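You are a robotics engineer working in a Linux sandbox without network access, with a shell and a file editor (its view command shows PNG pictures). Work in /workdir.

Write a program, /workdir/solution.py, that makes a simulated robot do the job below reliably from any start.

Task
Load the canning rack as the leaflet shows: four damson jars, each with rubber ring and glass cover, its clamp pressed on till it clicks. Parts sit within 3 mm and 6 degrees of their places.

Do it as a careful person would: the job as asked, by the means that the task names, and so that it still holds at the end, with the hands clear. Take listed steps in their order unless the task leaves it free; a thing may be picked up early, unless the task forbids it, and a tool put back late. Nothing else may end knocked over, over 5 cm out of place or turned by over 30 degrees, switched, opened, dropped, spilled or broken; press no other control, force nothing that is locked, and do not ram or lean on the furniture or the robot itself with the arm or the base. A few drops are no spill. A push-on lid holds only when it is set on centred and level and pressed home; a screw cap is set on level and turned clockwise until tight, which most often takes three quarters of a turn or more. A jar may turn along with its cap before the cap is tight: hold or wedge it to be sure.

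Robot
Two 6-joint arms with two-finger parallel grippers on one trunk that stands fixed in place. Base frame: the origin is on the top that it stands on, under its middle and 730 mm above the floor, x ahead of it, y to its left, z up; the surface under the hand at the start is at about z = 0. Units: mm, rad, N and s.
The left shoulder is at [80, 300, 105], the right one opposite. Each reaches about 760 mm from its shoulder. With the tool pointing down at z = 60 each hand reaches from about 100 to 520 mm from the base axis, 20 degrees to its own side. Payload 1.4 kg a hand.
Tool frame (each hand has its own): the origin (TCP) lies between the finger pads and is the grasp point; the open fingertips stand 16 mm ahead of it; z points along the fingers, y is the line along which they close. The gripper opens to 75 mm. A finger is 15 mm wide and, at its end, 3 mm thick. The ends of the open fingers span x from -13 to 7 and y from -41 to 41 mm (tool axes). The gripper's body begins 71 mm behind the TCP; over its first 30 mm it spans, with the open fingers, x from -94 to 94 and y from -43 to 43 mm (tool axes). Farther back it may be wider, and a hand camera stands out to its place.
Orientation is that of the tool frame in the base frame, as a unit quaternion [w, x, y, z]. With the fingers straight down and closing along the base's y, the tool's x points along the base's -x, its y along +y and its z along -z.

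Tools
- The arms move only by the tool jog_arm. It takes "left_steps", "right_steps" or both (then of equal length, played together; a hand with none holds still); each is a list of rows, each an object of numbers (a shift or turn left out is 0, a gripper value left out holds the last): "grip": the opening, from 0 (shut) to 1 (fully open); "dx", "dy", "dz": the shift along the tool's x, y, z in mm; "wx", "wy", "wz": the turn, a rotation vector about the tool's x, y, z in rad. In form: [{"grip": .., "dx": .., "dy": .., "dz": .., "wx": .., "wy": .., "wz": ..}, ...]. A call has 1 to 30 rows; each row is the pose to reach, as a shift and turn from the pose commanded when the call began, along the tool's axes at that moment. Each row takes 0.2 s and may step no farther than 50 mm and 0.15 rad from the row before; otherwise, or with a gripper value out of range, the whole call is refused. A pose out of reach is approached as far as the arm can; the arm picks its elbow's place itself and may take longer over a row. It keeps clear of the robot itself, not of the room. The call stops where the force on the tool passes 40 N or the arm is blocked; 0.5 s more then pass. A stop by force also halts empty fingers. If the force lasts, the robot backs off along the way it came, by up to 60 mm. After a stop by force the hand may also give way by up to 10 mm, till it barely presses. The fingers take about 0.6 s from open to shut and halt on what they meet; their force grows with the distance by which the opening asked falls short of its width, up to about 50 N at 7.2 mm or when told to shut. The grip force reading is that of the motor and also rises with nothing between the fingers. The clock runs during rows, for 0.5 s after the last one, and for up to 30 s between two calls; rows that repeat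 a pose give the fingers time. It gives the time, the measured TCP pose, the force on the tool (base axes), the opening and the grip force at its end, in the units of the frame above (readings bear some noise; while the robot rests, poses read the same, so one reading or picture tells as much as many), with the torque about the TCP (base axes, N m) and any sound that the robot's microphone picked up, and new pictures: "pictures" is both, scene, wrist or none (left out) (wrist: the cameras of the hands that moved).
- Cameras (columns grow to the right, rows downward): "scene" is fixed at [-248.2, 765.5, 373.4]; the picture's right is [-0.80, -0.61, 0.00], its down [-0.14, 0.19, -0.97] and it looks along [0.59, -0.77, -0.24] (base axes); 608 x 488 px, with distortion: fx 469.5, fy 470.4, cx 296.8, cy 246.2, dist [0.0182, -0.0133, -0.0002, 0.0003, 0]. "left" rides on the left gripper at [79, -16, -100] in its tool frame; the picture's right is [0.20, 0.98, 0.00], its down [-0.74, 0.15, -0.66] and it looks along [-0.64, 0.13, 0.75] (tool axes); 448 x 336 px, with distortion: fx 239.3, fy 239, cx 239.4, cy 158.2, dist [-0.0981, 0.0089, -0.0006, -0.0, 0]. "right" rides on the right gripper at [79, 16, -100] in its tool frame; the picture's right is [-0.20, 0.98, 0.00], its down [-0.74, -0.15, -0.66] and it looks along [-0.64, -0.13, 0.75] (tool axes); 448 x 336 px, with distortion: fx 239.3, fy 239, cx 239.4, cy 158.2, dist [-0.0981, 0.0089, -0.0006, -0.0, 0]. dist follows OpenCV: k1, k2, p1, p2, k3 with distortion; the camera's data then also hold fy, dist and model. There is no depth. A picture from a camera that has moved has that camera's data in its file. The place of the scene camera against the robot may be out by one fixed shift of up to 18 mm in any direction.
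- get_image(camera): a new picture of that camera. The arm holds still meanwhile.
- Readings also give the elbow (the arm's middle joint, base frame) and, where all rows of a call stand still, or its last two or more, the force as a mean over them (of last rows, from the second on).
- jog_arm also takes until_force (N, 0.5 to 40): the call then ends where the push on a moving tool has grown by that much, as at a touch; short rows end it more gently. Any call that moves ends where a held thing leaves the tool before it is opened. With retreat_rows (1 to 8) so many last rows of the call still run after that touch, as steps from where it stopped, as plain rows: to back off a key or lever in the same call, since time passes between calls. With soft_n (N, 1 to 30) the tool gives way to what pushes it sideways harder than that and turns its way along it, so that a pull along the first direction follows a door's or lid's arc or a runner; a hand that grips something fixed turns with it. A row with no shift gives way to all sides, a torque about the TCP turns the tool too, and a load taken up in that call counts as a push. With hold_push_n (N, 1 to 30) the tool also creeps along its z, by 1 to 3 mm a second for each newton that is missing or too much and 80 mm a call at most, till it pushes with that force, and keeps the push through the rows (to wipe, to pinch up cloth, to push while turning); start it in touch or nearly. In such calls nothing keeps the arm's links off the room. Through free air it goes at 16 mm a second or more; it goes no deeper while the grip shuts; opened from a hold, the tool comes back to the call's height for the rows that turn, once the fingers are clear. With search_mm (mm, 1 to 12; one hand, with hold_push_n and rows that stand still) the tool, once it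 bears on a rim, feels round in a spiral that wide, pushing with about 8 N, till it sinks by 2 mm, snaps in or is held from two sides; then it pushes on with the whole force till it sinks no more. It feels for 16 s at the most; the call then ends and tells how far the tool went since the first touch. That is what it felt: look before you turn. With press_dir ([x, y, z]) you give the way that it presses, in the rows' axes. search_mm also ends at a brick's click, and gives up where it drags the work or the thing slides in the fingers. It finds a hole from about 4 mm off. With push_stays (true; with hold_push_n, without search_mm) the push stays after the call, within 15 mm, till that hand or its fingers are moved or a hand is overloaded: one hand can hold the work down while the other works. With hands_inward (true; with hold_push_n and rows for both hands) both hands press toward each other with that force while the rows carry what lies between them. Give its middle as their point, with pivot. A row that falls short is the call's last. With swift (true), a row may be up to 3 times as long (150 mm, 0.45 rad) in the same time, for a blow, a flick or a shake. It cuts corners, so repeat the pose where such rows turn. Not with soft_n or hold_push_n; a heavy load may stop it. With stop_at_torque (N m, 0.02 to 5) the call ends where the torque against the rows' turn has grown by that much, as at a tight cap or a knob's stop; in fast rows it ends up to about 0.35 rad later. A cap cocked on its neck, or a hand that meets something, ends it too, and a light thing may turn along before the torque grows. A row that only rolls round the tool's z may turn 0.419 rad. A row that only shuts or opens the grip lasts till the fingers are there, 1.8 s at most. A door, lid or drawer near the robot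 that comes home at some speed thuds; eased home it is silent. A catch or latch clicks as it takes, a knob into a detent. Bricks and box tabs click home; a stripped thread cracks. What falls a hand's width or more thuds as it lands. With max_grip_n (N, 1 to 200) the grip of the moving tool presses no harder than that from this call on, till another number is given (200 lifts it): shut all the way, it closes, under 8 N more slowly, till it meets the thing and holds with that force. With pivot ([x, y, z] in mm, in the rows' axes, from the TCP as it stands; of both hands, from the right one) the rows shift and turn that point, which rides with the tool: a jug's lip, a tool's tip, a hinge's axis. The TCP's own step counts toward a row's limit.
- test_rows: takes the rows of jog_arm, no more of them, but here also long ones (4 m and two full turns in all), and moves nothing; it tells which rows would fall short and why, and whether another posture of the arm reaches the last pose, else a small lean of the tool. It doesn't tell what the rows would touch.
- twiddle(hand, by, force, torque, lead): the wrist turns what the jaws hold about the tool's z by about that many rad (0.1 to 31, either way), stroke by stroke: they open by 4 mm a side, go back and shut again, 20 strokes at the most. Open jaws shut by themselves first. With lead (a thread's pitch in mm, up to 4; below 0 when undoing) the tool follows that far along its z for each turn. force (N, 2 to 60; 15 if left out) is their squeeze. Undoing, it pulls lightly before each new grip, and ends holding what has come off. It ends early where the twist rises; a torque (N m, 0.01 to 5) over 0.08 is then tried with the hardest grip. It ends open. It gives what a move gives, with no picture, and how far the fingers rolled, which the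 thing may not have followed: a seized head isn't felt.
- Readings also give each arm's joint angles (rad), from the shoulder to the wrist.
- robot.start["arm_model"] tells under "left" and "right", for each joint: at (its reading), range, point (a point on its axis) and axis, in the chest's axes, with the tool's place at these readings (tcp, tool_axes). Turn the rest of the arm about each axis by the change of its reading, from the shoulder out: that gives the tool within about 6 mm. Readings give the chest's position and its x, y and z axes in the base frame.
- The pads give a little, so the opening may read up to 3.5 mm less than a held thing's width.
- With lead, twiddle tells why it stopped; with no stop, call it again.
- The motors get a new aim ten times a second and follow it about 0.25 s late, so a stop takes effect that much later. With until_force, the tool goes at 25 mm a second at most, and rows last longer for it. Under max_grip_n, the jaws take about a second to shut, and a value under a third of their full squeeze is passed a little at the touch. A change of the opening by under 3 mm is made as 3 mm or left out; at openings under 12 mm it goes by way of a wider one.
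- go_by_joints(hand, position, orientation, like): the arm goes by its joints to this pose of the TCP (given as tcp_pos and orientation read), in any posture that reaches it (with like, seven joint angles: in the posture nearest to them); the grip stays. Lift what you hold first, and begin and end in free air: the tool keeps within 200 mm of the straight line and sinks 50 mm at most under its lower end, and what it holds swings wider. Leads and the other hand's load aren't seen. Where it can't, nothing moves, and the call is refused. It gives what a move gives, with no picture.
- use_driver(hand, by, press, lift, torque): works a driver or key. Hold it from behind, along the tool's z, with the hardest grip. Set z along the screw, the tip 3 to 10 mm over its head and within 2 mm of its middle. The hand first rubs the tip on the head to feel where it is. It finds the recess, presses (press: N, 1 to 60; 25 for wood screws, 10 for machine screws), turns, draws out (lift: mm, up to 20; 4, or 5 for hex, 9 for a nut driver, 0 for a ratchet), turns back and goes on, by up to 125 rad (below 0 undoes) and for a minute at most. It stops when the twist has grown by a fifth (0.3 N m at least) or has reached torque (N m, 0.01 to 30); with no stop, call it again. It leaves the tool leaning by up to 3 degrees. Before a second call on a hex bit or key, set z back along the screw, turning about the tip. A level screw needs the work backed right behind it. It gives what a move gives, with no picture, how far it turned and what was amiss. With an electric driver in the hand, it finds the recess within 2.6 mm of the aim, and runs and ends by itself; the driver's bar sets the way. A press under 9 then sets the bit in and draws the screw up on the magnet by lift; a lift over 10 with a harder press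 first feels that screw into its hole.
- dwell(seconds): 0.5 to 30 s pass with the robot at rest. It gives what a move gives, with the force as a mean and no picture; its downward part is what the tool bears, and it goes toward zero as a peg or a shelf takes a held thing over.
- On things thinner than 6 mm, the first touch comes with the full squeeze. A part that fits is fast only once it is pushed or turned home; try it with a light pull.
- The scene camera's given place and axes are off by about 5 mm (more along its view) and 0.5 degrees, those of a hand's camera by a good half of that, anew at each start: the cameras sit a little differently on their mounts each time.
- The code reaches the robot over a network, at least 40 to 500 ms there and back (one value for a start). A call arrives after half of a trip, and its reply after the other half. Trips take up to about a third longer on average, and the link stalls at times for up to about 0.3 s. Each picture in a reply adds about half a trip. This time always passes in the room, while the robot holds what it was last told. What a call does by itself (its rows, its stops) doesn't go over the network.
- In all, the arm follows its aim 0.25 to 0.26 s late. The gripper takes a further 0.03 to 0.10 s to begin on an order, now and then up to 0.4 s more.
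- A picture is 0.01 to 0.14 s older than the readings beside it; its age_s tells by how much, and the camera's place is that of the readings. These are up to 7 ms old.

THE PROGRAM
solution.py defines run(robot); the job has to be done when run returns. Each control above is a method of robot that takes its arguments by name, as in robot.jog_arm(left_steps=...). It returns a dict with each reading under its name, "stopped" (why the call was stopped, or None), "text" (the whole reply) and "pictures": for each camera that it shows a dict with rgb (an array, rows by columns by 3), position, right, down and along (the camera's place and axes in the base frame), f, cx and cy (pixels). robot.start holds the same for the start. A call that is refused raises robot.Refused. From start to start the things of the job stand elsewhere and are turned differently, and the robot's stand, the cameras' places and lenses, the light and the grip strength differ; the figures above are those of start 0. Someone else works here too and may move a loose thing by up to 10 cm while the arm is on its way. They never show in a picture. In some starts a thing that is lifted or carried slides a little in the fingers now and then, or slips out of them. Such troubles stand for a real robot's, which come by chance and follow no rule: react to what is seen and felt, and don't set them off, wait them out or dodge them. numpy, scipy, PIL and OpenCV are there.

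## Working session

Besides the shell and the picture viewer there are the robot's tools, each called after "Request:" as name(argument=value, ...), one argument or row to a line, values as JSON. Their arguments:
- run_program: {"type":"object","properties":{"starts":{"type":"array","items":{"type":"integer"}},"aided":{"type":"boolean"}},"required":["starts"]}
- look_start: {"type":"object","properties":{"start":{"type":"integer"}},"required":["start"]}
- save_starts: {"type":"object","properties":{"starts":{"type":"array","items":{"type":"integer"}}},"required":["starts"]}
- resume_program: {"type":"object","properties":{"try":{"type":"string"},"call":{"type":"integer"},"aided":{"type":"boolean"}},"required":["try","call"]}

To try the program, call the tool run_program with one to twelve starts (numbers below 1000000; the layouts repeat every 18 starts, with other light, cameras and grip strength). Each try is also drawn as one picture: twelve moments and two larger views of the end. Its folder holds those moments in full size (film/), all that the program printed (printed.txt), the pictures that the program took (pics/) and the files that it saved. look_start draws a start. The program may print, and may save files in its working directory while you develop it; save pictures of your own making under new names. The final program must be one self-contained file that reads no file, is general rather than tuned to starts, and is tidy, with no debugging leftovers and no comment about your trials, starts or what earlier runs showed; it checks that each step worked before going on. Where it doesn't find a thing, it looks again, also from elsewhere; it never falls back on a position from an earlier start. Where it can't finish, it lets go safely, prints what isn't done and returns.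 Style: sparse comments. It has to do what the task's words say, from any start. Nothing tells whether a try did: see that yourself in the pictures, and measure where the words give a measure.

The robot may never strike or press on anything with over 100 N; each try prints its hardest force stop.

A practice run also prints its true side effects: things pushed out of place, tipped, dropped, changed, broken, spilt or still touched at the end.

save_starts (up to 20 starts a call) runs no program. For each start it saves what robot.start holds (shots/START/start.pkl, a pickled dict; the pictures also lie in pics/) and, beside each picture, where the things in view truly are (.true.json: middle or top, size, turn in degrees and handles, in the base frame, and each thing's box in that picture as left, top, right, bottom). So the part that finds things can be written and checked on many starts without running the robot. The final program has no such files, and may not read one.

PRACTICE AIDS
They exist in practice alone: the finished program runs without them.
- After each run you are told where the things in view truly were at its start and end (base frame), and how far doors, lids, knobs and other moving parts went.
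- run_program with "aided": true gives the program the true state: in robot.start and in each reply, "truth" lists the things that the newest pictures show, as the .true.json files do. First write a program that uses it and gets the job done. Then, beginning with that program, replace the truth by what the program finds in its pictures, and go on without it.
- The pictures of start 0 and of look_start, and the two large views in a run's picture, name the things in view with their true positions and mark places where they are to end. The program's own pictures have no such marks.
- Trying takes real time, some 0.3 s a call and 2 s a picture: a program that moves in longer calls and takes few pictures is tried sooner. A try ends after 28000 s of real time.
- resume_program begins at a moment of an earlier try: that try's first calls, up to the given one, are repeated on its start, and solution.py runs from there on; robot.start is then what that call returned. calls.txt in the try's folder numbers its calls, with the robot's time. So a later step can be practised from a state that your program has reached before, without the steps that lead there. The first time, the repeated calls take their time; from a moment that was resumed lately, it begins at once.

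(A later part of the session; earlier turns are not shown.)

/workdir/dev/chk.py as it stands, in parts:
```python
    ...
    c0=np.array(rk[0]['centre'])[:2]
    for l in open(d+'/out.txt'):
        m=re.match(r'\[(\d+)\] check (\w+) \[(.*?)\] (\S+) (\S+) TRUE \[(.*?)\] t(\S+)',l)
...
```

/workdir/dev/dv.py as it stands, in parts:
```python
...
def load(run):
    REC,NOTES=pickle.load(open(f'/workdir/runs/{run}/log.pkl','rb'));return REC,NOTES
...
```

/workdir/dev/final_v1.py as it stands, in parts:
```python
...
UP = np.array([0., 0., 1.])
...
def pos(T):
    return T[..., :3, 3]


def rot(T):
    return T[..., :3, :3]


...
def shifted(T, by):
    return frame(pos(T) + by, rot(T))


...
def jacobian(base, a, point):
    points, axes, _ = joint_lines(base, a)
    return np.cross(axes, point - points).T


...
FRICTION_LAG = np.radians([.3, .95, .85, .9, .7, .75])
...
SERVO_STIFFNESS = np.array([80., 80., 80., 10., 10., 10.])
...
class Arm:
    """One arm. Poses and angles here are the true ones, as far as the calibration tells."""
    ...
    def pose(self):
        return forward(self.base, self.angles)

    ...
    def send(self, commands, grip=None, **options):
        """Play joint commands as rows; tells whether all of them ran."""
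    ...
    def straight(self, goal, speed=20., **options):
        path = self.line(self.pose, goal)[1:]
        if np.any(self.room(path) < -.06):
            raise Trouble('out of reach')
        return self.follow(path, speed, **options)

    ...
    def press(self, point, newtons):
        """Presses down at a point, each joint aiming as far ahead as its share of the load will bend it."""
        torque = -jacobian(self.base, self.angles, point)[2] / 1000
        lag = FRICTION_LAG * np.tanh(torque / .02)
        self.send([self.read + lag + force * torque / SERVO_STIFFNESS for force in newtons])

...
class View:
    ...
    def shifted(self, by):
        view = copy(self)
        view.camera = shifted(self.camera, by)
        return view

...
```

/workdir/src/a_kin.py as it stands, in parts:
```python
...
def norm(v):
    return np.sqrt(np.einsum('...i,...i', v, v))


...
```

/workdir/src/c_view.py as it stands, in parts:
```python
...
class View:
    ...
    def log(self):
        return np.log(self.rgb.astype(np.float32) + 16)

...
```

View /tmp/crops.png

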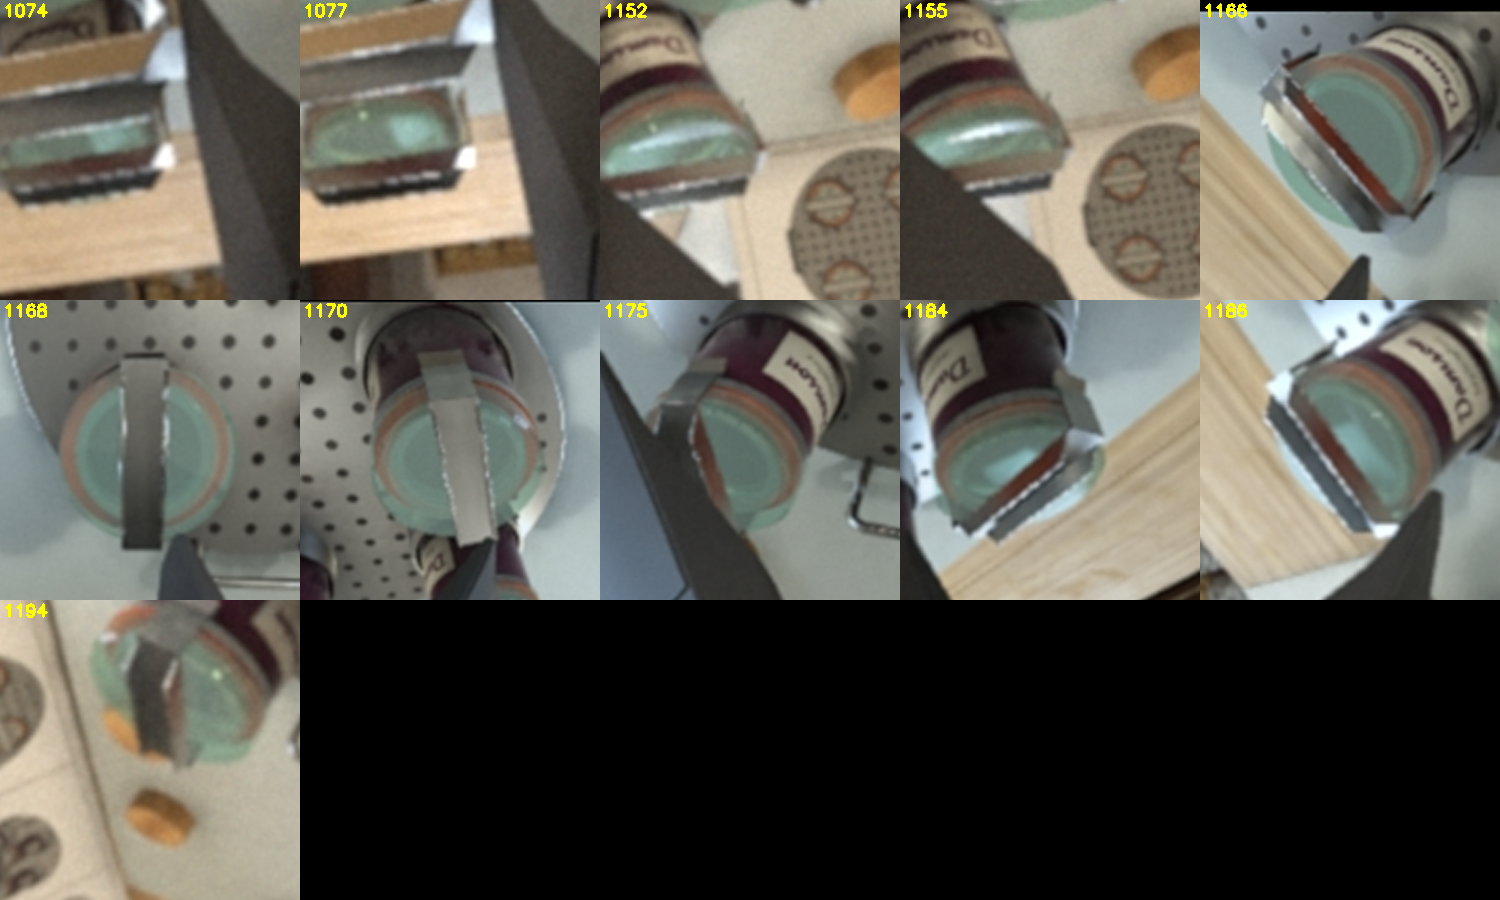

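```bash
cd /workdir && cat > solution.py <<'EOF'
import re
import numpy as np
def run(robot):
    def show(tag, d):
        heard = re.findall(r'heard:.*', d['text'])
        r = robot.get_image(camera='right')
        T = [(t['name'][-5:], t['centre'], t['tilt'], t['foot_top_z']) for t in r.get('truth') or []
             if abs(t['centre'][0]-274) < 20 and abs(t['centre'][1]+103) < 20]
        print(tag, heard, d['right_tcp_pos'], d['right_finger_gap'], d['left_finger_gap'], d['right_force'], T)
    show('start', robot.start)
    show('up 14', robot.jog_arm(right_steps=[{'dz': -k} for k in (4, 8, 12, 14, 14)]))
    show('open', robot.jog_arm(right_steps=[{'grip': .4}] * 3))
    show('dwell', robot.dwell(seconds=2))
    show('shut', robot.jog_arm(right_steps=[{'grip': 0}] * 3, max_grip_n=35))
    show('lift', robot.jog_arm(right_steps=[{'dz': -k} for k in (5, 10, 15, 20, 25, 30, 30)]))
EOF
```

```text
(no output)
```

Request:
resume_program(
  try="runs/037_start116",
  call=1243,
  aided=true,
)

```text
start 116: the program ran to its end; ended at 2530 s after 11 calls; force stops 0; side effects: jr clamp1 is still touched; jr lid2 is still touched; picture: runs/038_start116/film.png
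truly, at the start (base frame, mm): damson jar middle [122.0, -85.0, 35.0], turned 1.0 degrees; rubber sealing ring middle [242.0, -240.0, 27.0], turned -90.0 degrees; damson jar middle [103.0, 95.0, 28.0], turned -92.0 degrees; rubber sealing ring middle [242.0, -335.0, 27.0], turned -90.0 degrees; glass jar cover middle [342.0, 345.0, 29.0], turned -90.0 degrees; damson jar middle [319.0, 145.0, 47.0], turned -114.0 degrees; rubber sealing ring middle [342.0, -240.0, 27.0], turned -90.0 degrees; glass jar cover middle [442.0, 245.0, 29.0], turned -90.0 degrees; damson jar middle [342.0, 245.0, 47.0], turned -69.0 degrees; rubber sealing ring middle [342.0, -335.0, 27.0], turned -90.0 degrees; glass jar cover middle [442.0, 145.0, 29.0], turned -90.0 degrees; spring clamp middle [134.0, -484.0, 15.0], turned -1.0 degrees; spring clamp middle [405.0, -213.0, 19.0], turned 110.0 degrees; spring clamp middle [462.0, -295.0, 19.0], turned -167.0 degrees; spring clamp middle [438.0, -513.0, 18.0], turned 36.0 degrees; canning leaflet middle [599.0, 290.0, 133.0], turned -90.0 degrees
truly, at the end (base frame, mm): damson jar middle [379.0, -103.0, 53.0], turned 2.0 degrees; rubber sealing ring middle [275.0, -104.0, 83.0], turned -131.0 degrees; glass jar cover middle [273.0, 1.0, 90.0], turned 165.0 degrees; damson jar middle [275.0, -104.0, 53.0], turned 66.0 degrees; rubber sealing ring middle [378.0, -103.0, 83.0], turned -68.0 degrees; glass jar cover middle [275.0, -105.0, 90.0], turned 164.0 degrees; damson jar middle [378.0, 2.0, 53.0], turned -130.0 degrees; rubber sealing ring middle [379.0, 1.0, 83.0], turned -89.0 degrees; glass jar cover middle [378.0, 2.0, 90.0], turned -122.0 degrees; damson jar middle [274.0, 1.0, 53.0], turned -128.0 degrees; rubber sealing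 ring middle [274.0, 1.0, 83.0], turned -136.0 degrees; glass jar cover middle [378.0, -103.0, 90.0], turned -120.0 degrees; spring clamp middle [275.0, -104.0, 89.0], turned 89.0 degrees; spring clamp middle [379.0, -103.0, 88.0], turned 90.0 degrees; spring clamp middle [274.0, 1.0, 88.0], turned 90.0 degrees; spring clamp middle [378.0, 2.0, 88.0], turned 90.0 degrees
start ['heard: snap'] [271.3, -109.5, 106.4] 13.2 74.9 [1.8, 1.8, 34.4] [(' ring', [274.0, -104.0, 83.0], 0, [82.0, 84.0]), ('n jar', [275.0, -103.0, 53.0], 0, [18.0, 88.0]), ('cover', [274.0, -104.0, 90.0], 0, [84.0, 95.0]), ('clamp', [274.0, -104.0, 89.0], 0, [72.0, 105.0])]
up 14 [] [271.9, -110.9, 107.1] 13.2 74.9 [-0.5, 1.9, 24.7] [(' ring', [275.0, -104.0, 83.0], 0, [82.0, 84.0]), ('n jar', [275.0, -103.0, 53.0], 0, [18.0, 88.0]), ('cover', [274.0, -104.0, 90.0], 0, [84.0, 95.0]), ('clamp', [274.0, -104.0, 89.0], 0, [72.0, 105.0])]
open [] [266.9, -111.3, 107.8] 30.0 74.9 [-0.7, 2.2, 24.6] [(' ring', [275.0, -104.0, 83.0], 0, [82.0, 84.0]), ('n jar', [275.0, -103.0, 53.0], 0, [18.0, 88.0]), ('cover', [275.0, -104.0, 90.0], 0, [84.0, 95.0]), ('clamp', [275.0, -104.0, 88.0], 0, [72.0, 105.0])]
dwell [] [266.9, -111.4, 107.8] 30.0 74.9 [-1.8, 1.8, 25.5] [(' ring', [275.0, -104.0, 83.0], 0, [82.0, 84.0]), ('n jar', [275.0, -104.0, 53.0], 0, [18.0, 88.0]), ('cover', [275.0, -105.0, 90.0], 0, [84.0, 95.0]), ('clamp', [275.0, -104.0, 88.0], 0, [72.0, 105.0])]
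shut [] [271.7, -111.1, 107.5] 13.2 74.9 [0.3, 2.0, 24.0] [(' ring', [274.0, -104.0, 83.0], 0, [82.0, 84.0]), ('n jar', [274.0, -103.0, 53.0], 0, [18.0, 88.0]), ('cover', [274.0, -104.0, 90.0], 0, [84.0, 95.0]), ('clamp', [274.0, -103.0, 88.0], 0, [72.0, 105.0])]
lift [] [274.8, -111.2, 113.0] 13.2 74.9 [-0.5, 2.1, 9.6] [(' ring', [275.0, -104.0, 83.0], 1, [82.0, 85.0]), ('n jar', [275.0, -104.0, 53.0], 1, [18.0, 89.0]), ('cover', [275.0, -105.0, 90.0], 1, [84.0, 96.0]), ('clamp', [275.0, -104.0, 89.0], 1, [72.0, 105.0])]
```

```bash
cd /workdir && cat > solution.py <<'EOF'
import re
import numpy as np
def run(robot):
    def show(tag, d):
        heard = re.findall(r'heard:.*', d['text'])
        r = robot.get_image(camera='right')
        T = [(t['name'][-5:], t['centre'], t['tilt'], t['foot_top_z']) for t in r.get('truth') or []
             if abs(t['centre'][0]-274) < 20 and abs(t['centre'][1]+103) < 20 and 'ring' not in t['name'][-5:]]
        print(tag, heard, d['right_tcp_pos'], d['right_finger_gap'], d['right_force'], T)
    show('start', robot.start)
    show('dwell', robot.dwell(seconds=5))
    show('shut', robot.jog_arm(right_steps=[{'grip': 0}] * 3, max_grip_n=35))
    for _ in range(3):
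        show('lift', robot.jog_arm(right_steps=[{'dz': -k} for k in (4, 8, 11, 11)]))
EOF
```

```text
(no output)
```

Request:
resume_program(
  try="runs/037_start116",
  call=1245,
  aided=true,
)

```text
start 116: the program ran to its end; ended at 2535 s after 11 calls; force stops 0; side effects: jr clamp1 is still touched; picture: runs/039_start116/film.png
truly, at the start (base frame, mm): damson jar middle [122.0, -85.0, 35.0], turned 1.0 degrees; rubber sealing ring middle [242.0, -240.0, 27.0], turned -90.0 degrees; damson jar middle [103.0, 95.0, 28.0], turned -92.0 degrees; rubber sealing ring middle [242.0, -335.0, 27.0], turned -90.0 degrees; glass jar cover middle [342.0, 345.0, 29.0], turned -90.0 degrees; damson jar middle [319.0, 145.0, 47.0], turned -114.0 degrees; rubber sealing ring middle [342.0, -240.0, 27.0], turned -90.0 degrees; glass jar cover middle [442.0, 245.0, 29.0], turned -90.0 degrees; damson jar middle [342.0, 245.0, 47.0], turned -69.0 degrees; rubber sealing ring middle [342.0, -335.0, 27.0], turned -90.0 degrees; glass jar cover middle [442.0, 145.0, 29.0], turned -90.0 degrees; spring clamp middle [134.0, -484.0, 15.0], turned -1.0 degrees; spring clamp middle [405.0, -213.0, 19.0], turned 110.0 degrees; spring clamp middle [462.0, -295.0, 19.0], turned -167.0 degrees; spring clamp middle [438.0, -513.0, 18.0], turned 36.0 degrees; canning leaflet middle [599.0, 290.0, 133.0], turned -90.0 degrees
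truly, at the end (base frame, mm): damson jar middle [379.0, -103.0, 53.0], turned 2.0 degrees; rubber sealing ring middle [275.0, -104.0, 83.0], turned -131.0 degrees; glass jar cover middle [273.0, 1.0, 90.0], turned 165.0 degrees; damson jar middle [275.0, -104.0, 53.0], turned 67.0 degrees; rubber sealing ring middle [378.0, -103.0, 83.0], turned -68.0 degrees; glass jar cover middle [275.0, -105.0, 90.0], turned 165.0 degrees; damson jar middle [378.0, 2.0, 53.0], turned -130.0 degrees; rubber sealing ring middle [379.0, 2.0, 83.0], turned -89.0 degrees; glass jar cover middle [378.0, 2.0, 90.0], turned -122.0 degrees; damson jar middle [274.0, 2.0, 53.0], turned -128.0 degrees; rubber sealing ring middle [274.0, 1.0, 83.0], turned -136.0 degrees; glass jar cover middle [378.0, -103.0, 90.0], turned -120.0 degrees; spring clamp middle [271.0, -109.0, 113.0], turned 89.0 degrees; spring clamp middle [379.0, -103.0, 88.0], turned 90.0 degrees; spring clamp middle [274.0, 2.0, 88.0], turned 90.0 degrees; spring clamp middle [378.0, 2.0, 88.0], turned 90.0 degrees
start [] [275.1, -108.4, 113.9] 27.1 [0.1, 0.1, 1.1] [('n jar', [274.0, -103.0, 53.0], 0, [18.0, 88.0]), ('cover', [274.0, -104.0, 90.0], 0, [85.0, 96.0]), ('clamp', [274.0, -103.0, 90.0], 0, [73.0, 106.0])]
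dwell [] [275.2, -108.5, 113.9] 27.1 [0.1, 1.0, 0.0] [('n jar', [274.0, -103.0, 53.0], 0, [18.0, 88.0]), ('cover', [274.0, -104.0, 90.0], 0, [85.0, 96.0]), ('clamp', [274.0, -103.0, 90.0], 0, [73.0, 106.0])]
shut [] [275.2, -108.5, 113.9] 13.2 [-0.4, -0.4, 0.1] [('n jar', [275.0, -103.0, 53.0], 0, [18.0, 88.0]), ('cover', [274.0, -104.0, 90.0], 0, [85.0, 96.0]), ('clamp', [275.0, -103.0, 90.0], 0, [73.0, 106.0])]
lift [] [274.8, -109.8, 117.9] 13.2 [-1.9, 1.4, -1.7] [('n jar', [275.0, -104.0, 53.0], 0, [18.0, 88.0]), ('cover', [274.0, -104.0, 90.0], 0, [85.0, 96.0]), ('clamp', [274.0, -104.0, 93.0], 0, [76.0, 110.0])]
lift [] [274.3, -111.4, 128.0] 13.2 [-0.3, 1.3, -1.3] [('n jar', [275.0, -104.0, 53.0], 0, [18.0, 88.0]), ('cover', [275.0, -105.0, 90.0], 0, [84.0, 96.0]), ('clamp', [273.0, -105.0, 103.0], 1, [86.0, 120.0])]
lift [] [272.9, -114.9, 138.1] 13.2 [-0.7, 0.4, -2.1] [('n jar', [275.0, -104.0, 53.0], 0, [18.0, 88.0]), ('cover', [275.0, -105.0, 90.0], 0, [85.0, 96.0]), ('clamp', [271.0, -109.0, 113.0], 1, [96.0, 130.0])]
```

```bash
cd /workdir && cp dev/final_v1.py solution.py && cmp solution.py runs/037_start116/solution.py && echo restored
```

```text
restored
```

```bash
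cd /workdir && grep -H -A2 -E "press .*snap.*, 89.0\]" runs/03[0-4]_start*/out.txt | cut -c6-170; echo; grep -c " pull " runs/03[0-4]_start*/out.txt | grep -v ':0' | tr '\n' ' ' | sed 's#runs/##g; s#/out.txt##g'; echo; cat > /tmp/snd.py <<'EOF'
import pickle,glob,re,collections
C=collections.Counter()
for f in sorted(glob.glob('/workdir/runs/03[34]_start*/log.pkl')):
    REC,NOTES=pickle.load(open(f,'rb')) if 0 else (None,None)
EOF
cat dev/dv.py | head -40
```

```text
033_start50/out.txt:[1273] press 12.0 [ 0.2  0.1 14.7] None heard: snap TRUE [325.0, 101.0, 89.0] t0 y-90.0
033_start50/out.txt-[1283] check clamp [ 0.19 -1.09 -0.62] 2.48 0.62 TRUE [325.0, 101.0, 88.0] t0 y-90.0
033_start50/out.txt-[1283] KEPT

033_start51/out.txt:[1351] press 27.0 [ 0.6  1.4 24.6] None heard: snap TRUE [325.0, -51.0, 89.0] t1 y90.0
033_start51/out.txt-[1364] check clamp [0.02 0.86 1.02] 1.94 0.73 TRUE [325.0, -51.0, 88.0] t0 y90.0
033_start51/out.txt-[1364] KEPT

034_start56/out.txt:[846] press 12.0 [-0.4 -0.7 13.3] 2.36 None heard: snap TRUE [428.0, 52.0, 89.0] t0 y90.0
034_start56/out.txt-[847] PULL1 snapped
034_start56/out.txt-[850] follows 293 27.46 399.67

034_start56/out.txt:[1009] press 27.0 [ 2.1 -1.  25.3] 9.35 None heard: snap TRUE [325.0, 52.0, 89.0] t1 y90.0
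034_start56/out.txt-[1010] PULL1 snapped
034_start56/out.txt-[1013] follows 287 44.6 129.62

034_start54:6 034_start55:6 034_start56:8 034_start57:2 034_start58:4 034_start61:2 034_start63:4 034_start65:7 034_start66:4 034_start67:6 034_start68:4 034_start71:4 
import sys,pickle,types
sys.path.insert(0,'/workdir/dev')
from lib import *
np.set_printoptions(precision=2, suppress=True, linewidth=200)
def dec(p): return dict(p,rgb=cv2.imdecode(p['rgb'],1)) if np.ndim(p['rgb'])<3 else p
class FakeRobot:
    def __init__(s,start): s.start=start
def load(run):
    REC,NOTES=pickle.load(open(f'/workdir/runs/{run}/log.pkl','rb'));return REC,NOTES
def views(run,want=None):
    REC,NOTES=load(run);out=[]
    for n,tag,kw in NOTES:
        if tag!='view' or (want is not None and n not in want): continue
        A=Arm(FakeRobot(REC[0][2]),kw['side']);A.offsets=kw['offsets'];A.shift=kw.get('shift',np.zeros(3));A.mount=kw['mount'];A.gap=kw['gap'];A.base=kw.get('base',A.base)
        d=REC[n][2];v=View(dec(d['pictures'][kw['side']]),A);v.uncorrected=kw['unc'];v.update();v.n=n;v.truth=d.get('truth');v.reply=d;out.append(v)
    return out
def shot(s,side):
    st=pickle.load(open(f'/workdir/shots/{s}/start.pkl','rb'));A=Arm(FakeRobot(st),side);return View(st['pictures'][side],A)
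def poly(im,uv,col=(0,255,0),sc=1,closed=True,o=(0,0)):
    cv2.polylines(im,[np.round(((np.clip(uv,-3000,3000)-o+.5)*sc-.5)*8).astype(np.int32)],closed,col,1,cv2.LINE_AA,3)
def dotsat(im,uv,col=(0,255,0),sc=1,o=(0,0),r=1):
    for p in np.reshape(uv,(-1,2)): cv2.circle(im,tuple(np.round(((np.clip(p,-3000,3000)-o+.5)*sc-.5)*8).astype(int).tolist()),int(r*8),col,-1,cv2.LINE_AA,3)
def big(rgb,sc,gamma=1): return cv2.resize((255*(rgb/255.)**gamma).astype(np.uint8),None,fx=sc,fy=sc,interpolation=cv2.INTER_CUBIC)
def label(im,t,at=(3,14)): cv2.putText(im,str(t),at,0,0.5,(255,255,0),1);return im
def save(f,ims,cols=4):
    ims=list(ims);h=max(i.shape[0] for i in ims);w=max(i.shape[1] for i in ims)
    ims=[cv2.copyMakeBorder(i,0,h-i.shape[0],0,w-i.shape[1],0) for i in ims];cols=min(cols,len(ims))
    while len(ims)%cols: ims.append(np.zeros_like(ims[0]))
    cv2.imwrite('/workdir/v/'+f,np.vstack([np.hstack(ims[k:k+cols]) for k in range(0,len(ims),cols)])[...,::-1])
def grid(im,sc,o=(0,0),step=20):
    for x in range(-(-int(o[0])//step)*step,int(o[0]+im.shape[1]/sc),step):
        X=int((x-o[0]+.5)*sc);cv2.line(im,(X,0),(X,8),(255,255,0));cv2.putText(im,str(x),(X+2,18),0,.35,(255,255,0))
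        for y in range(-(-int(o[1])//step)*step,int(o[1]+im.shape[0]/sc),step):
            Y=int((y-o[1]+.5)*sc);cv2.circle(im,(X,Y),1,(255,255,0),-1);cv2.putText(im,str(y),(2,Y),0,.35,(255,255,0))
    return im
def crop(v,p,r=45,sc=5,g=.8,over=()):
    c=v.project(np.array(p,float));o=np.round(c-r).astype(int)
    im=cv2.copyMakeBorder(v.rgb,400,400,400,400,0)[o[1]+400:o[1]+400+2*r,o[0]+400:o[0]+400+2*r]
    im=big(im,sc,g)
    for th,T,col in over:
```

```bash
cd /workdir && for f in runs/034_start*/out.txt; do echo "= ${f:14:2}"; grep -E " (press|pull|follows) " $f | sed -E 's/\[ *-?[0-9.]+ +-?[0-9.]+ +(-?[0-9.]+) *\]/\1/; s/None//; s/heard: //; s/TRUE \[[^,]*, [^,]*, /z/; s/\.0\] / /; s/ y.*//; s/  +/ /g' | awk '/press/{printf "%s%s/%.0f%s ", (p?"":$1), int($3),$5,($6=="snap"?"S":""); p=1; next} /follows/{printf "f%.0f:%.0f ",$4,$5; next} {printf "%s %.0f %s %s | ",substr($3,1,1),$4,$5,$6; p=0}'; echo; done; python3 - <<'EOF'
import pickle,glob,re,collections,sys
sys.path.insert(0,'dev')
from dv import *
import __main__
C=collections.Counter();after=collections.Counter()
for f in sorted(glob.glob('runs/034_start*')):
    REC,_=load(f[5:])
    for n,(name,kw,d) in enumerate(REC):
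        for h in re.findall(r'heard:.*',d['text']): C[h]+=1
print(C)
EOF
```

```text
= 54
[833]12/3 20/6S f169:55 F 9 z97 t0 | [917]12/3 20/4S f25:217 T 9 z97 t0 | f129:51 F 9 z98 t0 | [1006]12/1 20/4S f27:121 T 8 z96 t0 | f194:76 F 9 z98 t0 | [1104]12/2 20/3S f43:158 T 8 z96 t0 | 
= 55
f241:85 F 9 z99 t1 | [789]12/2 20/4S f57:318 T 6 z94 t1 | [863]12/2S f131:76 F 10 z99 t0 | [956]12/1 f16:228 T 8 z97 t0 | f177:58 F 10 z99 t1 | [1045]12/1 20/3S f77:298 T 7 z95 t0 | 
= 56
f326:70 F 12 z101 t0 | [846]12/2S f27:400 T 8 z96 t0 | f351:131 F 12 z102 t1 | [935]12/4S f29:208 T 4 z92 t1 | f131:70 F 9 z98 t0 | [1005]12/1 20/3 27/9S f45:130 T 9 z97 t0 | f227:93 F 9 z98 t1 | [1112]12/3 20/5S f69:329 T 9 z97 t0 | 
= 57
[1050]12/3 20/6S 12/4 20/6 12/2 20/3 f153:98 F 10 z100 t6 | [1341]12/3 20/5S f28:153 T 9 z97 t0 | 
= 58
[803]12/2 20/5S f330:69 F 12 z102 t0 | [880]12/2S f40:166 T 6 z94 t0 | [961]12/1 20/4S f195:117 F 8 z96 t1 | [1023]12/2S f32:314 T 8 z96 t0 | 
= 61
[829]12/4 20/7S 12/3 20/5S 12/2 20/4S f138:34 F 12 z101 t0 | [1077]12/2S f98:84 F 7 z94 t0 | 
= 63
f224:67 F 11 z101 t0 | [933]12/2 20/5S f60:158 T 6 z94 t1 | [998]12/2 20/4S f280:102 F 11 z100 t2 | [1084]12/2 20/4S f54:187 T 9 z97 t1 | [1175]12/2S 
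= 65
[802]12/3 20/4S f205:79 F 10 z99 t0 | [896]12/1 20/4S f26:183 T 8 z96 t0 | f209:70 F 9 z99 t3 | [985]12/1 20/4 27/7 34/8 f181:104 F 13 z100 t0 | [1001]12/1 20/2 27/6 34/7 f223:107 F 10 z98 t1 | [1015]12/1 20/3S f178:61 F 11 z100 t1 | [1101]12/3S f50:126 T 7 z96 t1 | 
= 66
f248:41 F 15 z105 t2 | [909]12/3S f58:278 T 7 z96 t1 | f394:84 F 16 z106 t1 | [1008]12/3 20/6 27/12S f11:133 T 5 z93 t1 | [1082]12/2 20/4S 12/3S 
= 67
f232:40 F 10 z100 t0 | [840]12/4S f23:122 T 5 z93 t1 | [914]12/2 20/4S f148:58 F 8 z98 t0 | [975]12/3 20/4S f31:158 T 8 z96 t0 | f198:69 F 9 z98 t2 | [1068]12/2S f25:142 T 8 z97 t1 | 
= 68
f267:53 F 12 z102 t1 | [1047]12/3 20/7S f69:203 T 6 z95 t1 | [2489]12/3 20/5 27/12 f230:35 F 9 z100 t1 | [2575]12/3 20/7S f32:241 T 8 z97 t0 | [2626]12/2 20/4S 
= 71
f276:40 F 10 z100 t0 | [952]12/4 20/6S f56:371 T 8 z97 t1 | [1011]12/2 20/4S 12/2S f194:52 F 10 z99 t1 | [1155]12/1 20/3S f47:178 T 8 z96 t0 | 
Counter({'heard: snap': 47})
```

```bash
cd /workdir && grep -n -B12 -A12 "^\[1077\] press" runs/034_start61/out.txt | cut -c1-200 | grep -v KEPT; python3 - <<'EOF'
import sys
sys.path.insert(0,'dev')
from dv import *
REC,N=load('034_start61')
for n in range(1070,1092):
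    name,kw,d=REC[n]
    s='right' if ('right_steps' in kw or kw.get('camera')=='right') else 'left'
    L=[(t['name'][-5:],t['centre'],t['tilt'],t['foot_top_z']) for t in d.get('truth') or [] if t['centre'][2]>50 and norm(np.array(t['centre'][:2])-d[s+'_tcp_pos'][:2])<40] if s+'_tcp_pos' in d else ''
    print(n,name[:3],d.get(s+'_tcp_pos'),d.get(s+'_force'),re.findall('heard.*',d['text']),L if name=='get_image' or n in (1077,1078) else '')
EOF
```

```text
259-[1034] --- clamp [256.2   65.63  28.5 ] right hold 0 lean 0.0 stop None
260-[1039] locate clamp 0.78 moved [-1.49  0.24  0.02] to [254.72  65.87  35.52]
261-[1051] shut 62.7 off [ 0.44  0.52 -1.16] [0.08 0.03 0.42] TRUE [257.0, 64.0, 29.0] t0 y30.0
262-[1054] in hand 0.81 [-0.48  0.1   0.04] [-0.18 -0.66  0.13] gap 62.7 at [ 323.85 -149.88  134.58] TRUE [325.0, -151.0, 135.0] t1 y-89.0
263-[1054] cover seen 214 0.16
264-[1056] second look [-0.11 -0.64  0.43]
265-[1066] entry True [0.39 0.57 0.86] want [ 324.15 -151.82   95.03] TRUE [326.0, -152.0, 117.0] t2 y-89.0
266-[1068] probe -2.78 [2.7 1.8 1.7]
267-[1069] down [-2.58 -0.3   1.87] [2.5 1.5 5. ] TRUE [322.0, -152.0, 89.0] t0 y-89.0
268-[1069] PULL0 unsnapped
269-[1072] follows 311 137.77 34.41
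270-[1072] pull False 11.61 TRUE [320.0, -154.0, 101.0] t0 y-89.0
271:[1077] press 12.0 [ 1.4  0.9 14.7] 2.06 None heard: snap TRUE [324.0, -153.0, 88.0] t0 y-89.0
272-[1078] PULL1 snapped
273-[1081] follows 326 97.86 83.56
274-[1081] pull False 6.79 TRUE [324.0, -153.0, 94.0] t0 y-89.0
276-[1091] clamped [-0.91 -1.54  0.18] 0.66 [-2.16 -1.76  0.01] 0.64 TRUE [427.0, -50.0, 90.0] t0 y-118.0
277-[1091] square up left [0.71 0.71 0.  ] 0.0 True
278-[1113] clamped [-0.11 -0.26 -0.23] 0.71 [-0.51 -0.6  -0.06] 0.79 TRUE [429.0, -48.0, 90.0] t0 y-118.0
279-[1121] clamped [-0.9  -0.48 -0.26] 0.7 [-1.91 -0.56 -0.08] 0.74 TRUE [427.0, -153.0, 90.0] t0 y-106.0
280-[1127] clamped [-0.87 -1.37  0.15] 0.68 [-0.93 -0.91  0.11] 0.7 TRUE [323.0, -49.0, 90.0] t0 y171.0
281-[1136] clamped [-0.41 -0.48  0.11] 0.67 [-0.6  -0.47 -0.02] 0.72 TRUE [324.0, -153.0, 90.0] t0 y-156.0
282-cpu 164
1070 get None None [] 
1071 jog [320.0, -151.8, 111.6] [-0.3, -0.2, -2.0] [] 
1072 get None None [] 
1073 jog [326.2, -149.4, 108.0] [0.8, 0.2, 1.4] [] 
1074 jog [325.1, -149.2, 106.9] [2.0, 0.6, 0.8] [] 
1075 jog [324.1, -149.7, 106.9] [0.9, 1.3, 0.0] [] 
1076 jog [324.2, -150.8, 99.1] [2.1, 0.7, 7.8] [] 
1077 jog [324.3, -150.5, 97.0] [1.4, 0.9, 14.7] ['heard: snap'] [(' ring', [323.0, -153.0, 83.0], 0, [82.0, 85.0]), ('cover', [323.0, -153.0, 90.0], 0, [84.0, 96.0]), ('n jar', [324.0, -153.0, 53.0], 0, [18.0, 88.0]), ('clamp', [324.0, -153.0, 88.0], 0, [72.0, 105.0])]
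1078 jog [323.7, -150.5, 98.7] [1.3, 1.2, 2.4] [] [(' ring', [323.0, -153.0, 83.0], 0, [82.0, 85.0]), ('cover', [323.0, -153.0, 90.0], 0, [84.0, 96.0]), ('n jar', [324.0, -153.0, 53.0], 0, [18.0, 88.0]), ('clamp', [324.0, -153.0, 88.0], 0, [72.0, 105.0])]
1079 get None None [] 
1080 jog [322.8, -151.3, 105.4] [-0.7, -0.6, -4.9] [] 
1081 get None None [] 
1082 jog [323.8, -149.2, 98.5] [1.1, -1.5, 5.8] [] 
1083 jog [323.9, -147.7, 96.7] [0.9, -0.1, 1.6] [] 
1084 jog [321.2, -151.7, 138.6] [-3.4, -0.8, -0.9] [] 
1085 jog [481.8, -53.9, 174.2] [-5.4, -2.3, -2.6] [] 
1086 get None None [] 
1087 jog [234.9, -604.0, 296.0] [1.7, -2.0, 3.3] [] 
1088 jog [415.8, -67.6, 175.4] [1.7, -0.8, 1.4] [] 
1089 get None None [] 
1090 jog [407.7, -49.6, 147.1] [2.5, -2.4, 2.2] [] 
1091 get None None [] 
```

```bash
cd /workdir && python3 - <<'EOF'
import sys
sys.path.insert(0,'dev')
from dv import *
REC,N=load('034_start61')
for n in range(1079,1085):
    name,kw,d=REC[n]
    L=[(t['name'][-5:],t['centre'],t['tilt'],t['foot_top_z']) for t in d.get('truth') or [] if t['centre'][2]>50 and norm(np.array(t['centre'][:2])-[324,-153])<40]
    print(n,name[:3],L)
# all snaps: TCP rise and truth on unloading
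import glob
for f in sorted(glob.glob('runs/03[34]_start*')):
    REC,_=load(f[5:]);out=[]
    for n,(name,kw,d) in enumerate(REC):
        if 'heard' in d['text']:
            s='right' if 'right_steps' in kw else 'left'
            def at(k):
                d=REC[k][2];L={t['name'][-5:]:t for t in d.get('truth') or [] if t['centre'][2]>50 and norm(np.array(t['centre'][:2])-REC[n][2][s+'_tcp_pos'][:2])<40}
                return '%.0f/%.0f'%(L['n jar']['foot_top_z'][0]-18,L['clamp']['foot_top_z'][0]-72) if 'n jar' in L and 'clamp' in L else '?'
            e=REC[n+1][2]
            if s+'_tcp_pos' in e: out.append('F%.0f up%.1f F%.0f %s;'%(d[s+'_force'][2],e[s+'_tcp_pos'][2]-d[s+'_tcp_pos'][2],e[s+'_force'][2],at(n+1)))
    print(f[5:],*out)
EOF
```

```text
1079 get [(' ring', [323.0, -153.0, 83.0], 0, [82.0, 85.0]), ('cover', [323.0, -153.0, 90.0], 0, [84.0, 96.0]), ('n jar', [324.0, -153.0, 53.0], 0, [18.0, 88.0]), ('clamp', [324.0, -153.0, 88.0], 0, [72.0, 105.0])]
1080 jog [(' ring', [324.0, -153.0, 89.0], 0, [88.0, 91.0]), ('cover', [323.0, -153.0, 96.0], 0, [90.0, 102.0]), ('n jar', [324.0, -153.0, 59.0], 0, [24.0, 94.0]), ('clamp', [324.0, -153.0, 94.0], 0, [78.0, 111.0])]
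1081 get [(' ring', [323.0, -153.0, 89.0], 0, [88.0, 91.0]), ('cover', [323.0, -153.0, 96.0], 0, [90.0, 102.0]), ('n jar', [324.0, -153.0, 59.0], 0, [24.0, 94.0]), ('clamp', [324.0, -153.0, 94.0], 0, [78.0, 111.0])]
1082 jog [(' ring', [324.0, -153.0, 83.0], 0, [82.0, 85.0]), ('cover', [324.0, -153.0, 90.0], 0, [84.0, 96.0]), ('n jar', [325.0, -153.0, 53.0], 0, [18.0, 88.0]), ('clamp', [325.0, -153.0, 88.0], 0, [72.0, 105.0])]
1083 jog [(' ring', [324.0, -153.0, 83.0], 0, [82.0, 85.0]), ('cover', [324.0, -153.0, 90.0], 0, [85.0, 96.0]), ('n jar', [325.0, -153.0, 53.0], 0, [18.0, 88.0]), ('clamp', [325.0, -153.0, 88.0], 0, [72.0, 105.0])]
1084 jog [(' ring', [324.0, -153.0, 83.0], 0, [82.0, 85.0]), ('cover', [324.0, -153.0, 90.0], 0, [85.0, 96.0]), ('n jar', [325.0, -153.0, 53.0], 0, [18.0, 88.0]), ('clamp', [325.0, -153.0, 88.0], 0, [72.0, 105.0])]
033_start39
033_start41
033_start42
033_start44
033_start45
033_start46 F1 up0.1 F-1 0/0;
033_start47
033_start48
033_start50
033_start51 F2 up0.0 F-1 0/0;
033_start52
033_start53
034_start54 F19 up5.0 F-2 0/0; F21 up3.2 F0 0/0; F21 up2.5 F0 0/0; F22 up2.1 F1 0/0;
034_start55 F21 up3.2 F0 0/0; F15 up0.6 F-1 0/0; F23 up1.4 F2 0/0;
034_start56 F13 up1.6 F1 0/0; F12 up2.5 F-1 0/0; F25 up5.9 F1 0/0; F21 up2.6 F0 0/0;
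034_start57 F20 up3.9 F-0 0/0; F-4 up1.2 F-2 0/0; F1 up0.1 F1 0/0; F19 up3.6 F-0 0/0;
034_start58 F20 up4.7 F-2 0/0; F15 up0.9 F-0 0/0; F21 up2.1 F-0 0/0; F15 up0.5 F-0 0/0;
034_start61 F19 up5.5 F-3 0/0; F21 up3.5 F0 0/0; F21 up3.3 F1 0/0; F15 up1.7 F2 0/0;
034_start63 F20 up3.5 F-0 0/0; F20 up2.9 F-0 0/0; F21 up2.9 F-1 0/0; F13 up1.3 F0 0/0;
034_start65 F20 up2.8 F-0 0/0; F21 up2.6 F2 0/0; F21 up1.8 F-1 0/0; F14 up1.5 F0 0/0;
034_start66 F13 up2.9 F1 0/0; F25 up11.0 F-1 0/0; F21 up3.2 F-2 0/0; F14 up2.0 F-2 0/0;
034_start67 F15 up2.2 F-0 0/0; F20 up3.0 F-2 0/0; F22 up3.4 F-1 0/0; F14 up1.8 F2 0/0;
034_start68 F20 up6.0 F1 0/0; F20 up6.3 F2 0/0; F22 up2.7 F-1 0/0;
034_start71 F19 up4.3 F-0 0/0; F20 up2.5 F1 0/0; F12 up1.5 F-2 0/0; F20 up1.4 F-0 0/0;
```

```bash
cd /workdir && cat > dev/x116.py <<'EOF'

def run(robot):
    arm = Arm(robot, 'right')
    def show(tag):
        r = robot.get_image(camera='right')
        T = {t['name'][-5:]: t for t in r.get('truth') or [] if abs(t['centre'][0]-274) < 20 and abs(t['centre'][1]+103) < 20}
        print(tag, arm.sounds, np.round(pos(arm.pose), 1), arm.gap, arm.force, *[f"{k}{T[k]['centre']}t{T[k]['tilt']}{T[k]['foot_top_z']}".replace('.0', '').replace(' ', '') for k in ('n jar', 'cover', 'clamp') if k in T])
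        arm.sounds = ''
    show('start')
    torque = -jacobian(arm.base, arm.angles, np.array([274., -103, 95]))[2] / 1000
    delta = FRICTION_LAG * np.tanh(torque / .02) + 34 * torque / SERVO_STIFFNESS
    resting = arm.read.copy()
    arm.command = resting + delta
    for part in PARTS:
        arm.send([resting + part * delta] * 2)
        show(part)
    for _ in range(2):
        arm.straight(shifted(arm.pose, 6 * UP), 6)
        show('lift')
EOF
(cat dev/final_v1.py dev/x116.py; echo "PARTS=(.7,.5,.3,.15,0)") > solution.py
```

```text
(no output)
```

Request:
resume_program(
  try="runs/037_start116",
  call=1243,
  aided=true,
)

```text
start 116: the program ran to its end; ended at 2529 s after 15 calls; force stops 0; side effects: jr clamp1 is still touched; picture: runs/040_start116/film.png
truly, at the start (base frame, mm): damson jar middle [122.0, -85.0, 35.0], turned 1.0 degrees; rubber sealing ring middle [242.0, -240.0, 27.0], turned -90.0 degrees; damson jar middle [103.0, 95.0, 28.0], turned -92.0 degrees; rubber sealing ring middle [242.0, -335.0, 27.0], turned -90.0 degrees; glass jar cover middle [342.0, 345.0, 29.0], turned -90.0 degrees; damson jar middle [319.0, 145.0, 47.0], turned -114.0 degrees; rubber sealing ring middle [342.0, -240.0, 27.0], turned -90.0 degrees; glass jar cover middle [442.0, 245.0, 29.0], turned -90.0 degrees; damson jar middle [342.0, 245.0, 47.0], turned -69.0 degrees; rubber sealing ring middle [342.0, -335.0, 27.0], turned -90.0 degrees; glass jar cover middle [442.0, 145.0, 29.0], turned -90.0 degrees; spring clamp middle [134.0, -484.0, 15.0], turned -1.0 degrees; spring clamp middle [405.0, -213.0, 19.0], turned 110.0 degrees; spring clamp middle [462.0, -295.0, 19.0], turned -167.0 degrees; spring clamp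 middle [438.0, -513.0, 18.0], turned 36.0 degrees; canning leaflet middle [599.0, 290.0, 133.0], turned -90.0 degrees
truly, at the end (base frame, mm): damson jar middle [379.0, -103.0, 53.0], turned 2.0 degrees; rubber sealing ring middle [275.0, -104.0, 83.0], turned -131.0 degrees; glass jar cover middle [273.0, 1.0, 90.0], turned 165.0 degrees; damson jar middle [275.0, -104.0, 53.0], turned 66.0 degrees; rubber sealing ring middle [378.0, -103.0, 83.0], turned -68.0 degrees; glass jar cover middle [274.0, -105.0, 90.0], turned 165.0 degrees; damson jar middle [378.0, 2.0, 53.0], turned -130.0 degrees; rubber sealing ring middle [379.0, 2.0, 83.0], turned -89.0 degrees; glass jar cover middle [378.0, 2.0, 90.0], turned -122.0 degrees; damson jar middle [274.0, 2.0, 53.0], turned -128.0 degrees; rubber sealing ring middle [274.0, 1.0, 83.0], turned -136.0 degrees; glass jar cover middle [378.0, -103.0, 90.0], turned -120.0 degrees; spring clamp middle [272.0, -106.0, 105.0], turned 89.0 degrees; spring clamp middle [379.0, -103.0, 88.0], turned 90.0 degrees; spring clamp middle [274.0, 2.0, 88.0], turned 90.0 degrees; spring clamp middle [378.0, 2.0, 88.0], turned 90.0 degrees
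start heard: snap [ 271.  -110.   105.4] 13.2 [ 1.8  1.8 34.4] njar[275,-103,53]t0[18,88] cover[274,-104,90]t0[84,95] clamp[274,-104,89]t0[72,105]
0.7  [ 271.4 -109.7  107.2] 13.2 [ 0.9  1.3 24.2] njar[275,-103,53]t0[18,88] cover[274,-104,90]t0[84,95] clamp[274,-104,89]t0[72,105]
0.5  [ 273.  -108.9  110.9] 13.2 [ 0.1  0.9 18.5] njar[275,-103,53]t0[18,88] cover[274,-104,90]t0[84,95] clamp[274,-104,89]t0[72,105]
0.3 heard: pop [ 273.8 -108.9  112. ] 13.2 [ 0.1  1.2 10.8] njar[275,-103,53]t0[18,88] cover[274,-104,90]t0[84,95] clamp[274,-104,89]t0[73,106]
0.15  [ 273.9 -108.8  112.3] 13.2 [1.1 0.1 7.7] njar[275,-103,53]t0[18,88] cover[274,-104,90]t0[84,95] clamp[274,-104,89]t0[73,106]
0  [ 273.9 -108.7  112.9] 13.2 [-0.3  0.2  1.1] njar[275,-103,53]t0[18,88] cover[274,-104,90]t0[84,95] clamp[274,-104,89]t0[73,106]
lift  [ 272.4 -110.1  121.3] 13.2 [-0.8 -0.8 -1.5] njar[275,-104,53]t0[18,88] cover[274,-105,90]t0[85,96] clamp[272,-105,97]t0[81,114]
lift  [ 272.  -110.4  129. ] 13.2 [ 0.7 -0.3 -1.2] njar[275,-104,53]t0[18,88] cover[274,-105,90]t0[85,96] clamp[272,-106,105]t1[88,122]
```

```bash
cd /workdir && cp dev/final_v1.py solution.py; python3 - <<'EOF'
import re
for s in range(108,120):
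    L=[l.split() for l in open(f'runs/037_start{s}/calls.txt')]
    t=[float(l[1]) for l in L];k=[l[3][:3] for l in L];d=[0]+[b-a for a,b in zip(t,t[1:])]
    # pull test: get, jog, get with no travel between
    hits=[i+1 for i in range(len(L)-3) if k[i:i+3]==['get','jog','get'] and d[i+1]<2.3 and all(x=='jog' for x in k[i-9:i]) and sum(1.65<d[j]<2.1 for j in range(i-9,i))>=4]
    print(s,len(L),hits)
EOF
```

```text
108 1311 [284, 931, 947, 963]
109 1021 []
110 1167 [259]
111 1474 []
112 1250 []
113 1229 []
114 1128 []
115 1235 []
116 1273 [1141, 1157, 1172]
117 1172 [321]
118 1416 [1041, 1056, 1071]
119 1060 []
```

```bash
cd /workdir && python3 - <<'EOF'
import cv2,numpy as np,glob
rows=[]
for s,calls in ((108,[931,947,963]),(116,[1141,1157,1172]),(118,[1041,1056,1071])):
    L=[l.split() for l in open(f'runs/037_start{s}/calls.txt')]
    gets=[int(l[0]) for l in L if l[3]=='get_image']
    pics=sorted(glob.glob(f'runs/037_start{s}/pics/*.png'),key=lambda f:int(f.split('/')[-1].split('_')[0]))
    pics=pics[len(pics)-len(gets):]
    i=gets.index(calls[0])
    sel=[i-1]+[gets.index(c) for c in calls]
    print([pics[k][-14:] for k in sel])
    rows.append(np.hstack([cv2.resize(cv2.imread(pics[k])[40:250,120:350],None,fx=1.7,fy=1.7,interpolation=cv2.INTER_CUBIC) for k in sel]))
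cv2.imwrite('/tmp/crops.png',np.vstack(rows))
EOF
```

```text
['/977_right.png', '/993_right.png', '1009_right.png', '1025_right.png']
['1198_right.png', '1210_right.png', '1226_right.png', '1241_right.png']
['1093_right.png', '1107_right.png', '1123_right.png', '1138_right.png']
```

View /tmp/crops.png

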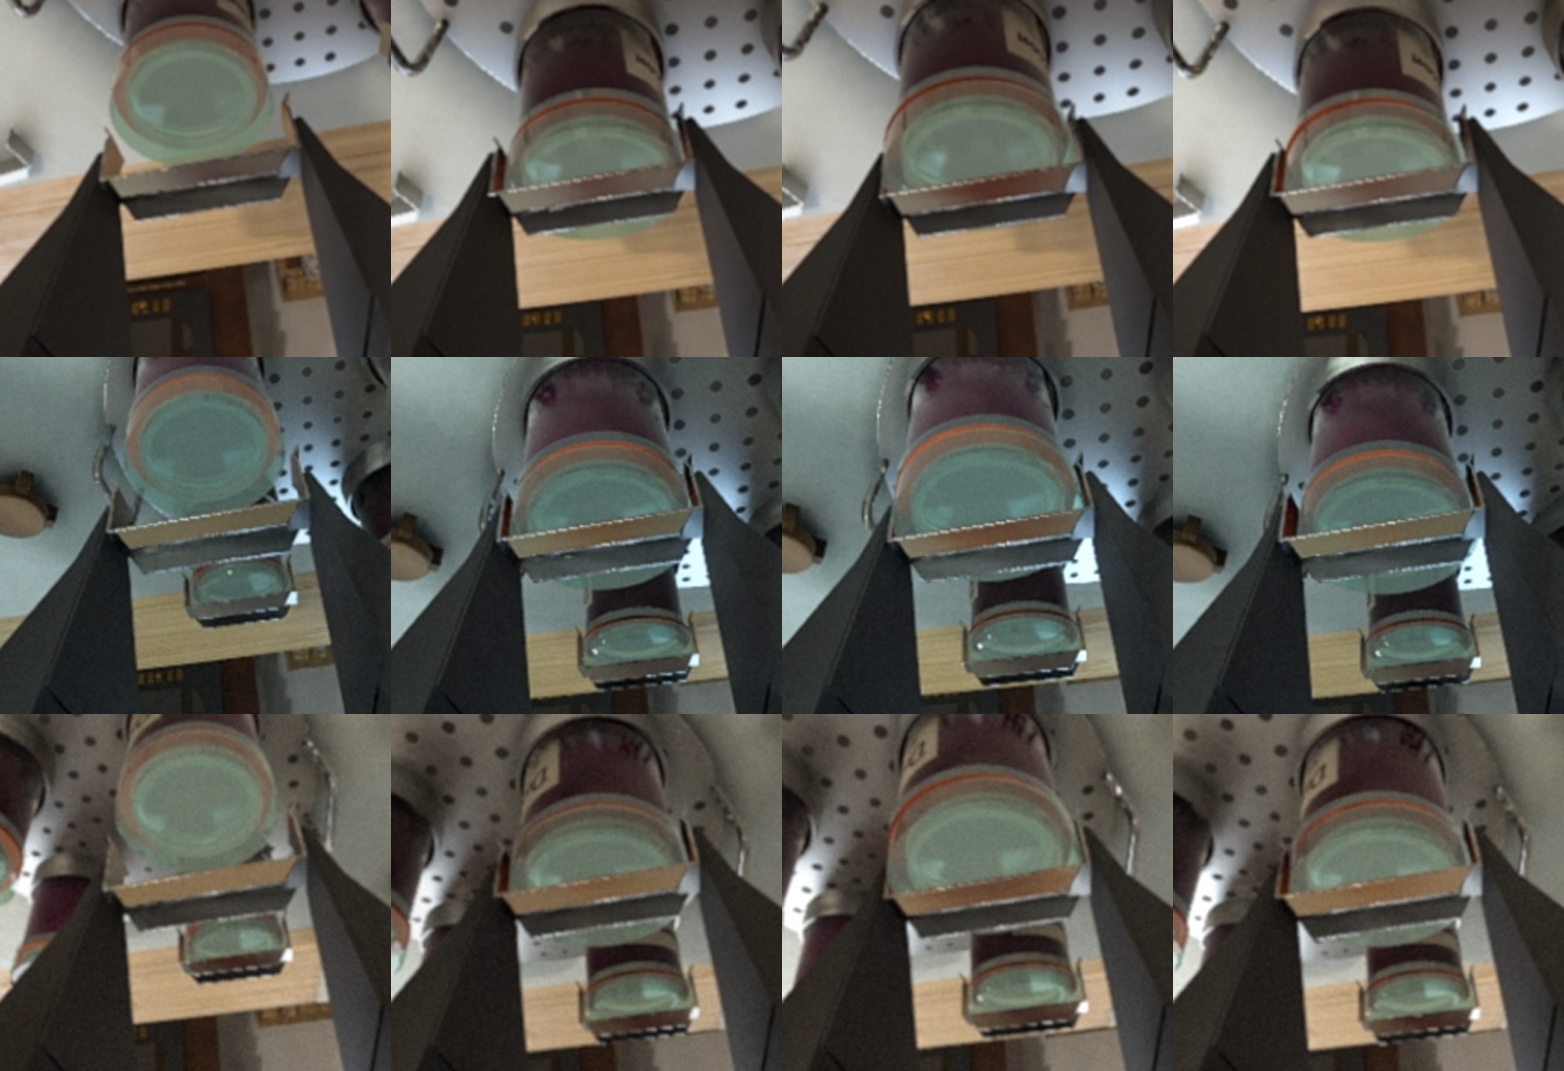

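```bash
cd /workdir && sed -n 905,935p runs/037_start108/calls.txt | awk '{printf "%s:%.1f:%s ", $1,$2-p,substr($4,1,3); p=$2}'; cat > dev/x108.py <<'EOF'

def run(robot):
    arm = Arm(robot, 'right')
    C = np.array([429.6, -152.6])
    def show(tag):
        r = robot.get_image(camera='right')
        T = {t['name'][-5:]: t for t in r.get('truth') or [] if norm(np.array(t['centre'][:2]) - C) < 20}
        print(tag, arm.sounds, np.round(pos(arm.pose), 1), arm.gap, arm.force, *[f"{k}{T[k]['centre']}t{T[k]['tilt']}{T[k]['foot_top_z']}".replace('.0', '').replace(' ', '') for k in ('n jar', 'cover', 'clamp') if k in T], T['clamp']['yaw'])
        arm.sounds = ''
        return T
    T = show('start')
    print(np.round(rot(arm.pose), 2).tolist(), np.round(np.degrees(arm.read)), robot.start['right_finger_force'], T['clamp'])
    point = pos(arm.pose) + 12 * arm.pose[:3, 2]
    point[2] = 95
    for force in (12., 20., 27., 34.):
        resting = arm.read.copy()
        arm.press(point, force * np.array([.3, .55, .8, 1, 1, 1]))
        show(force)
        arm.send([resting] * 2)
    show('rest')
EOF
cat dev/final_v1.py dev/x108.py > solution.py
```

```text
905:1724.2:jog 906:1.5:jog 907:1.0:jog 908:1.6:jog 909:1.8:jog 910:4.2:jog 911:1.1:jog 912:0.1:get 913:2.6:jog 914:1.0:jog 915:0.1:get 916:1.1:jog 917:1.0:jog 918:1.0:jog 919:1.0:jog 920:1.2:jog 921:1.5:jog 922:2.0:jog 923:1.8:jog 924:1.2:jog 925:1.8:jog 926:1.2:jog 927:1.7:jog 928:1.4:jog 929:2.5:jog 930:1.4:jog 931:0.0:get 932:1.9:jog 933:0.0:get 934:1.1:jog 935:1.0:jog 
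```

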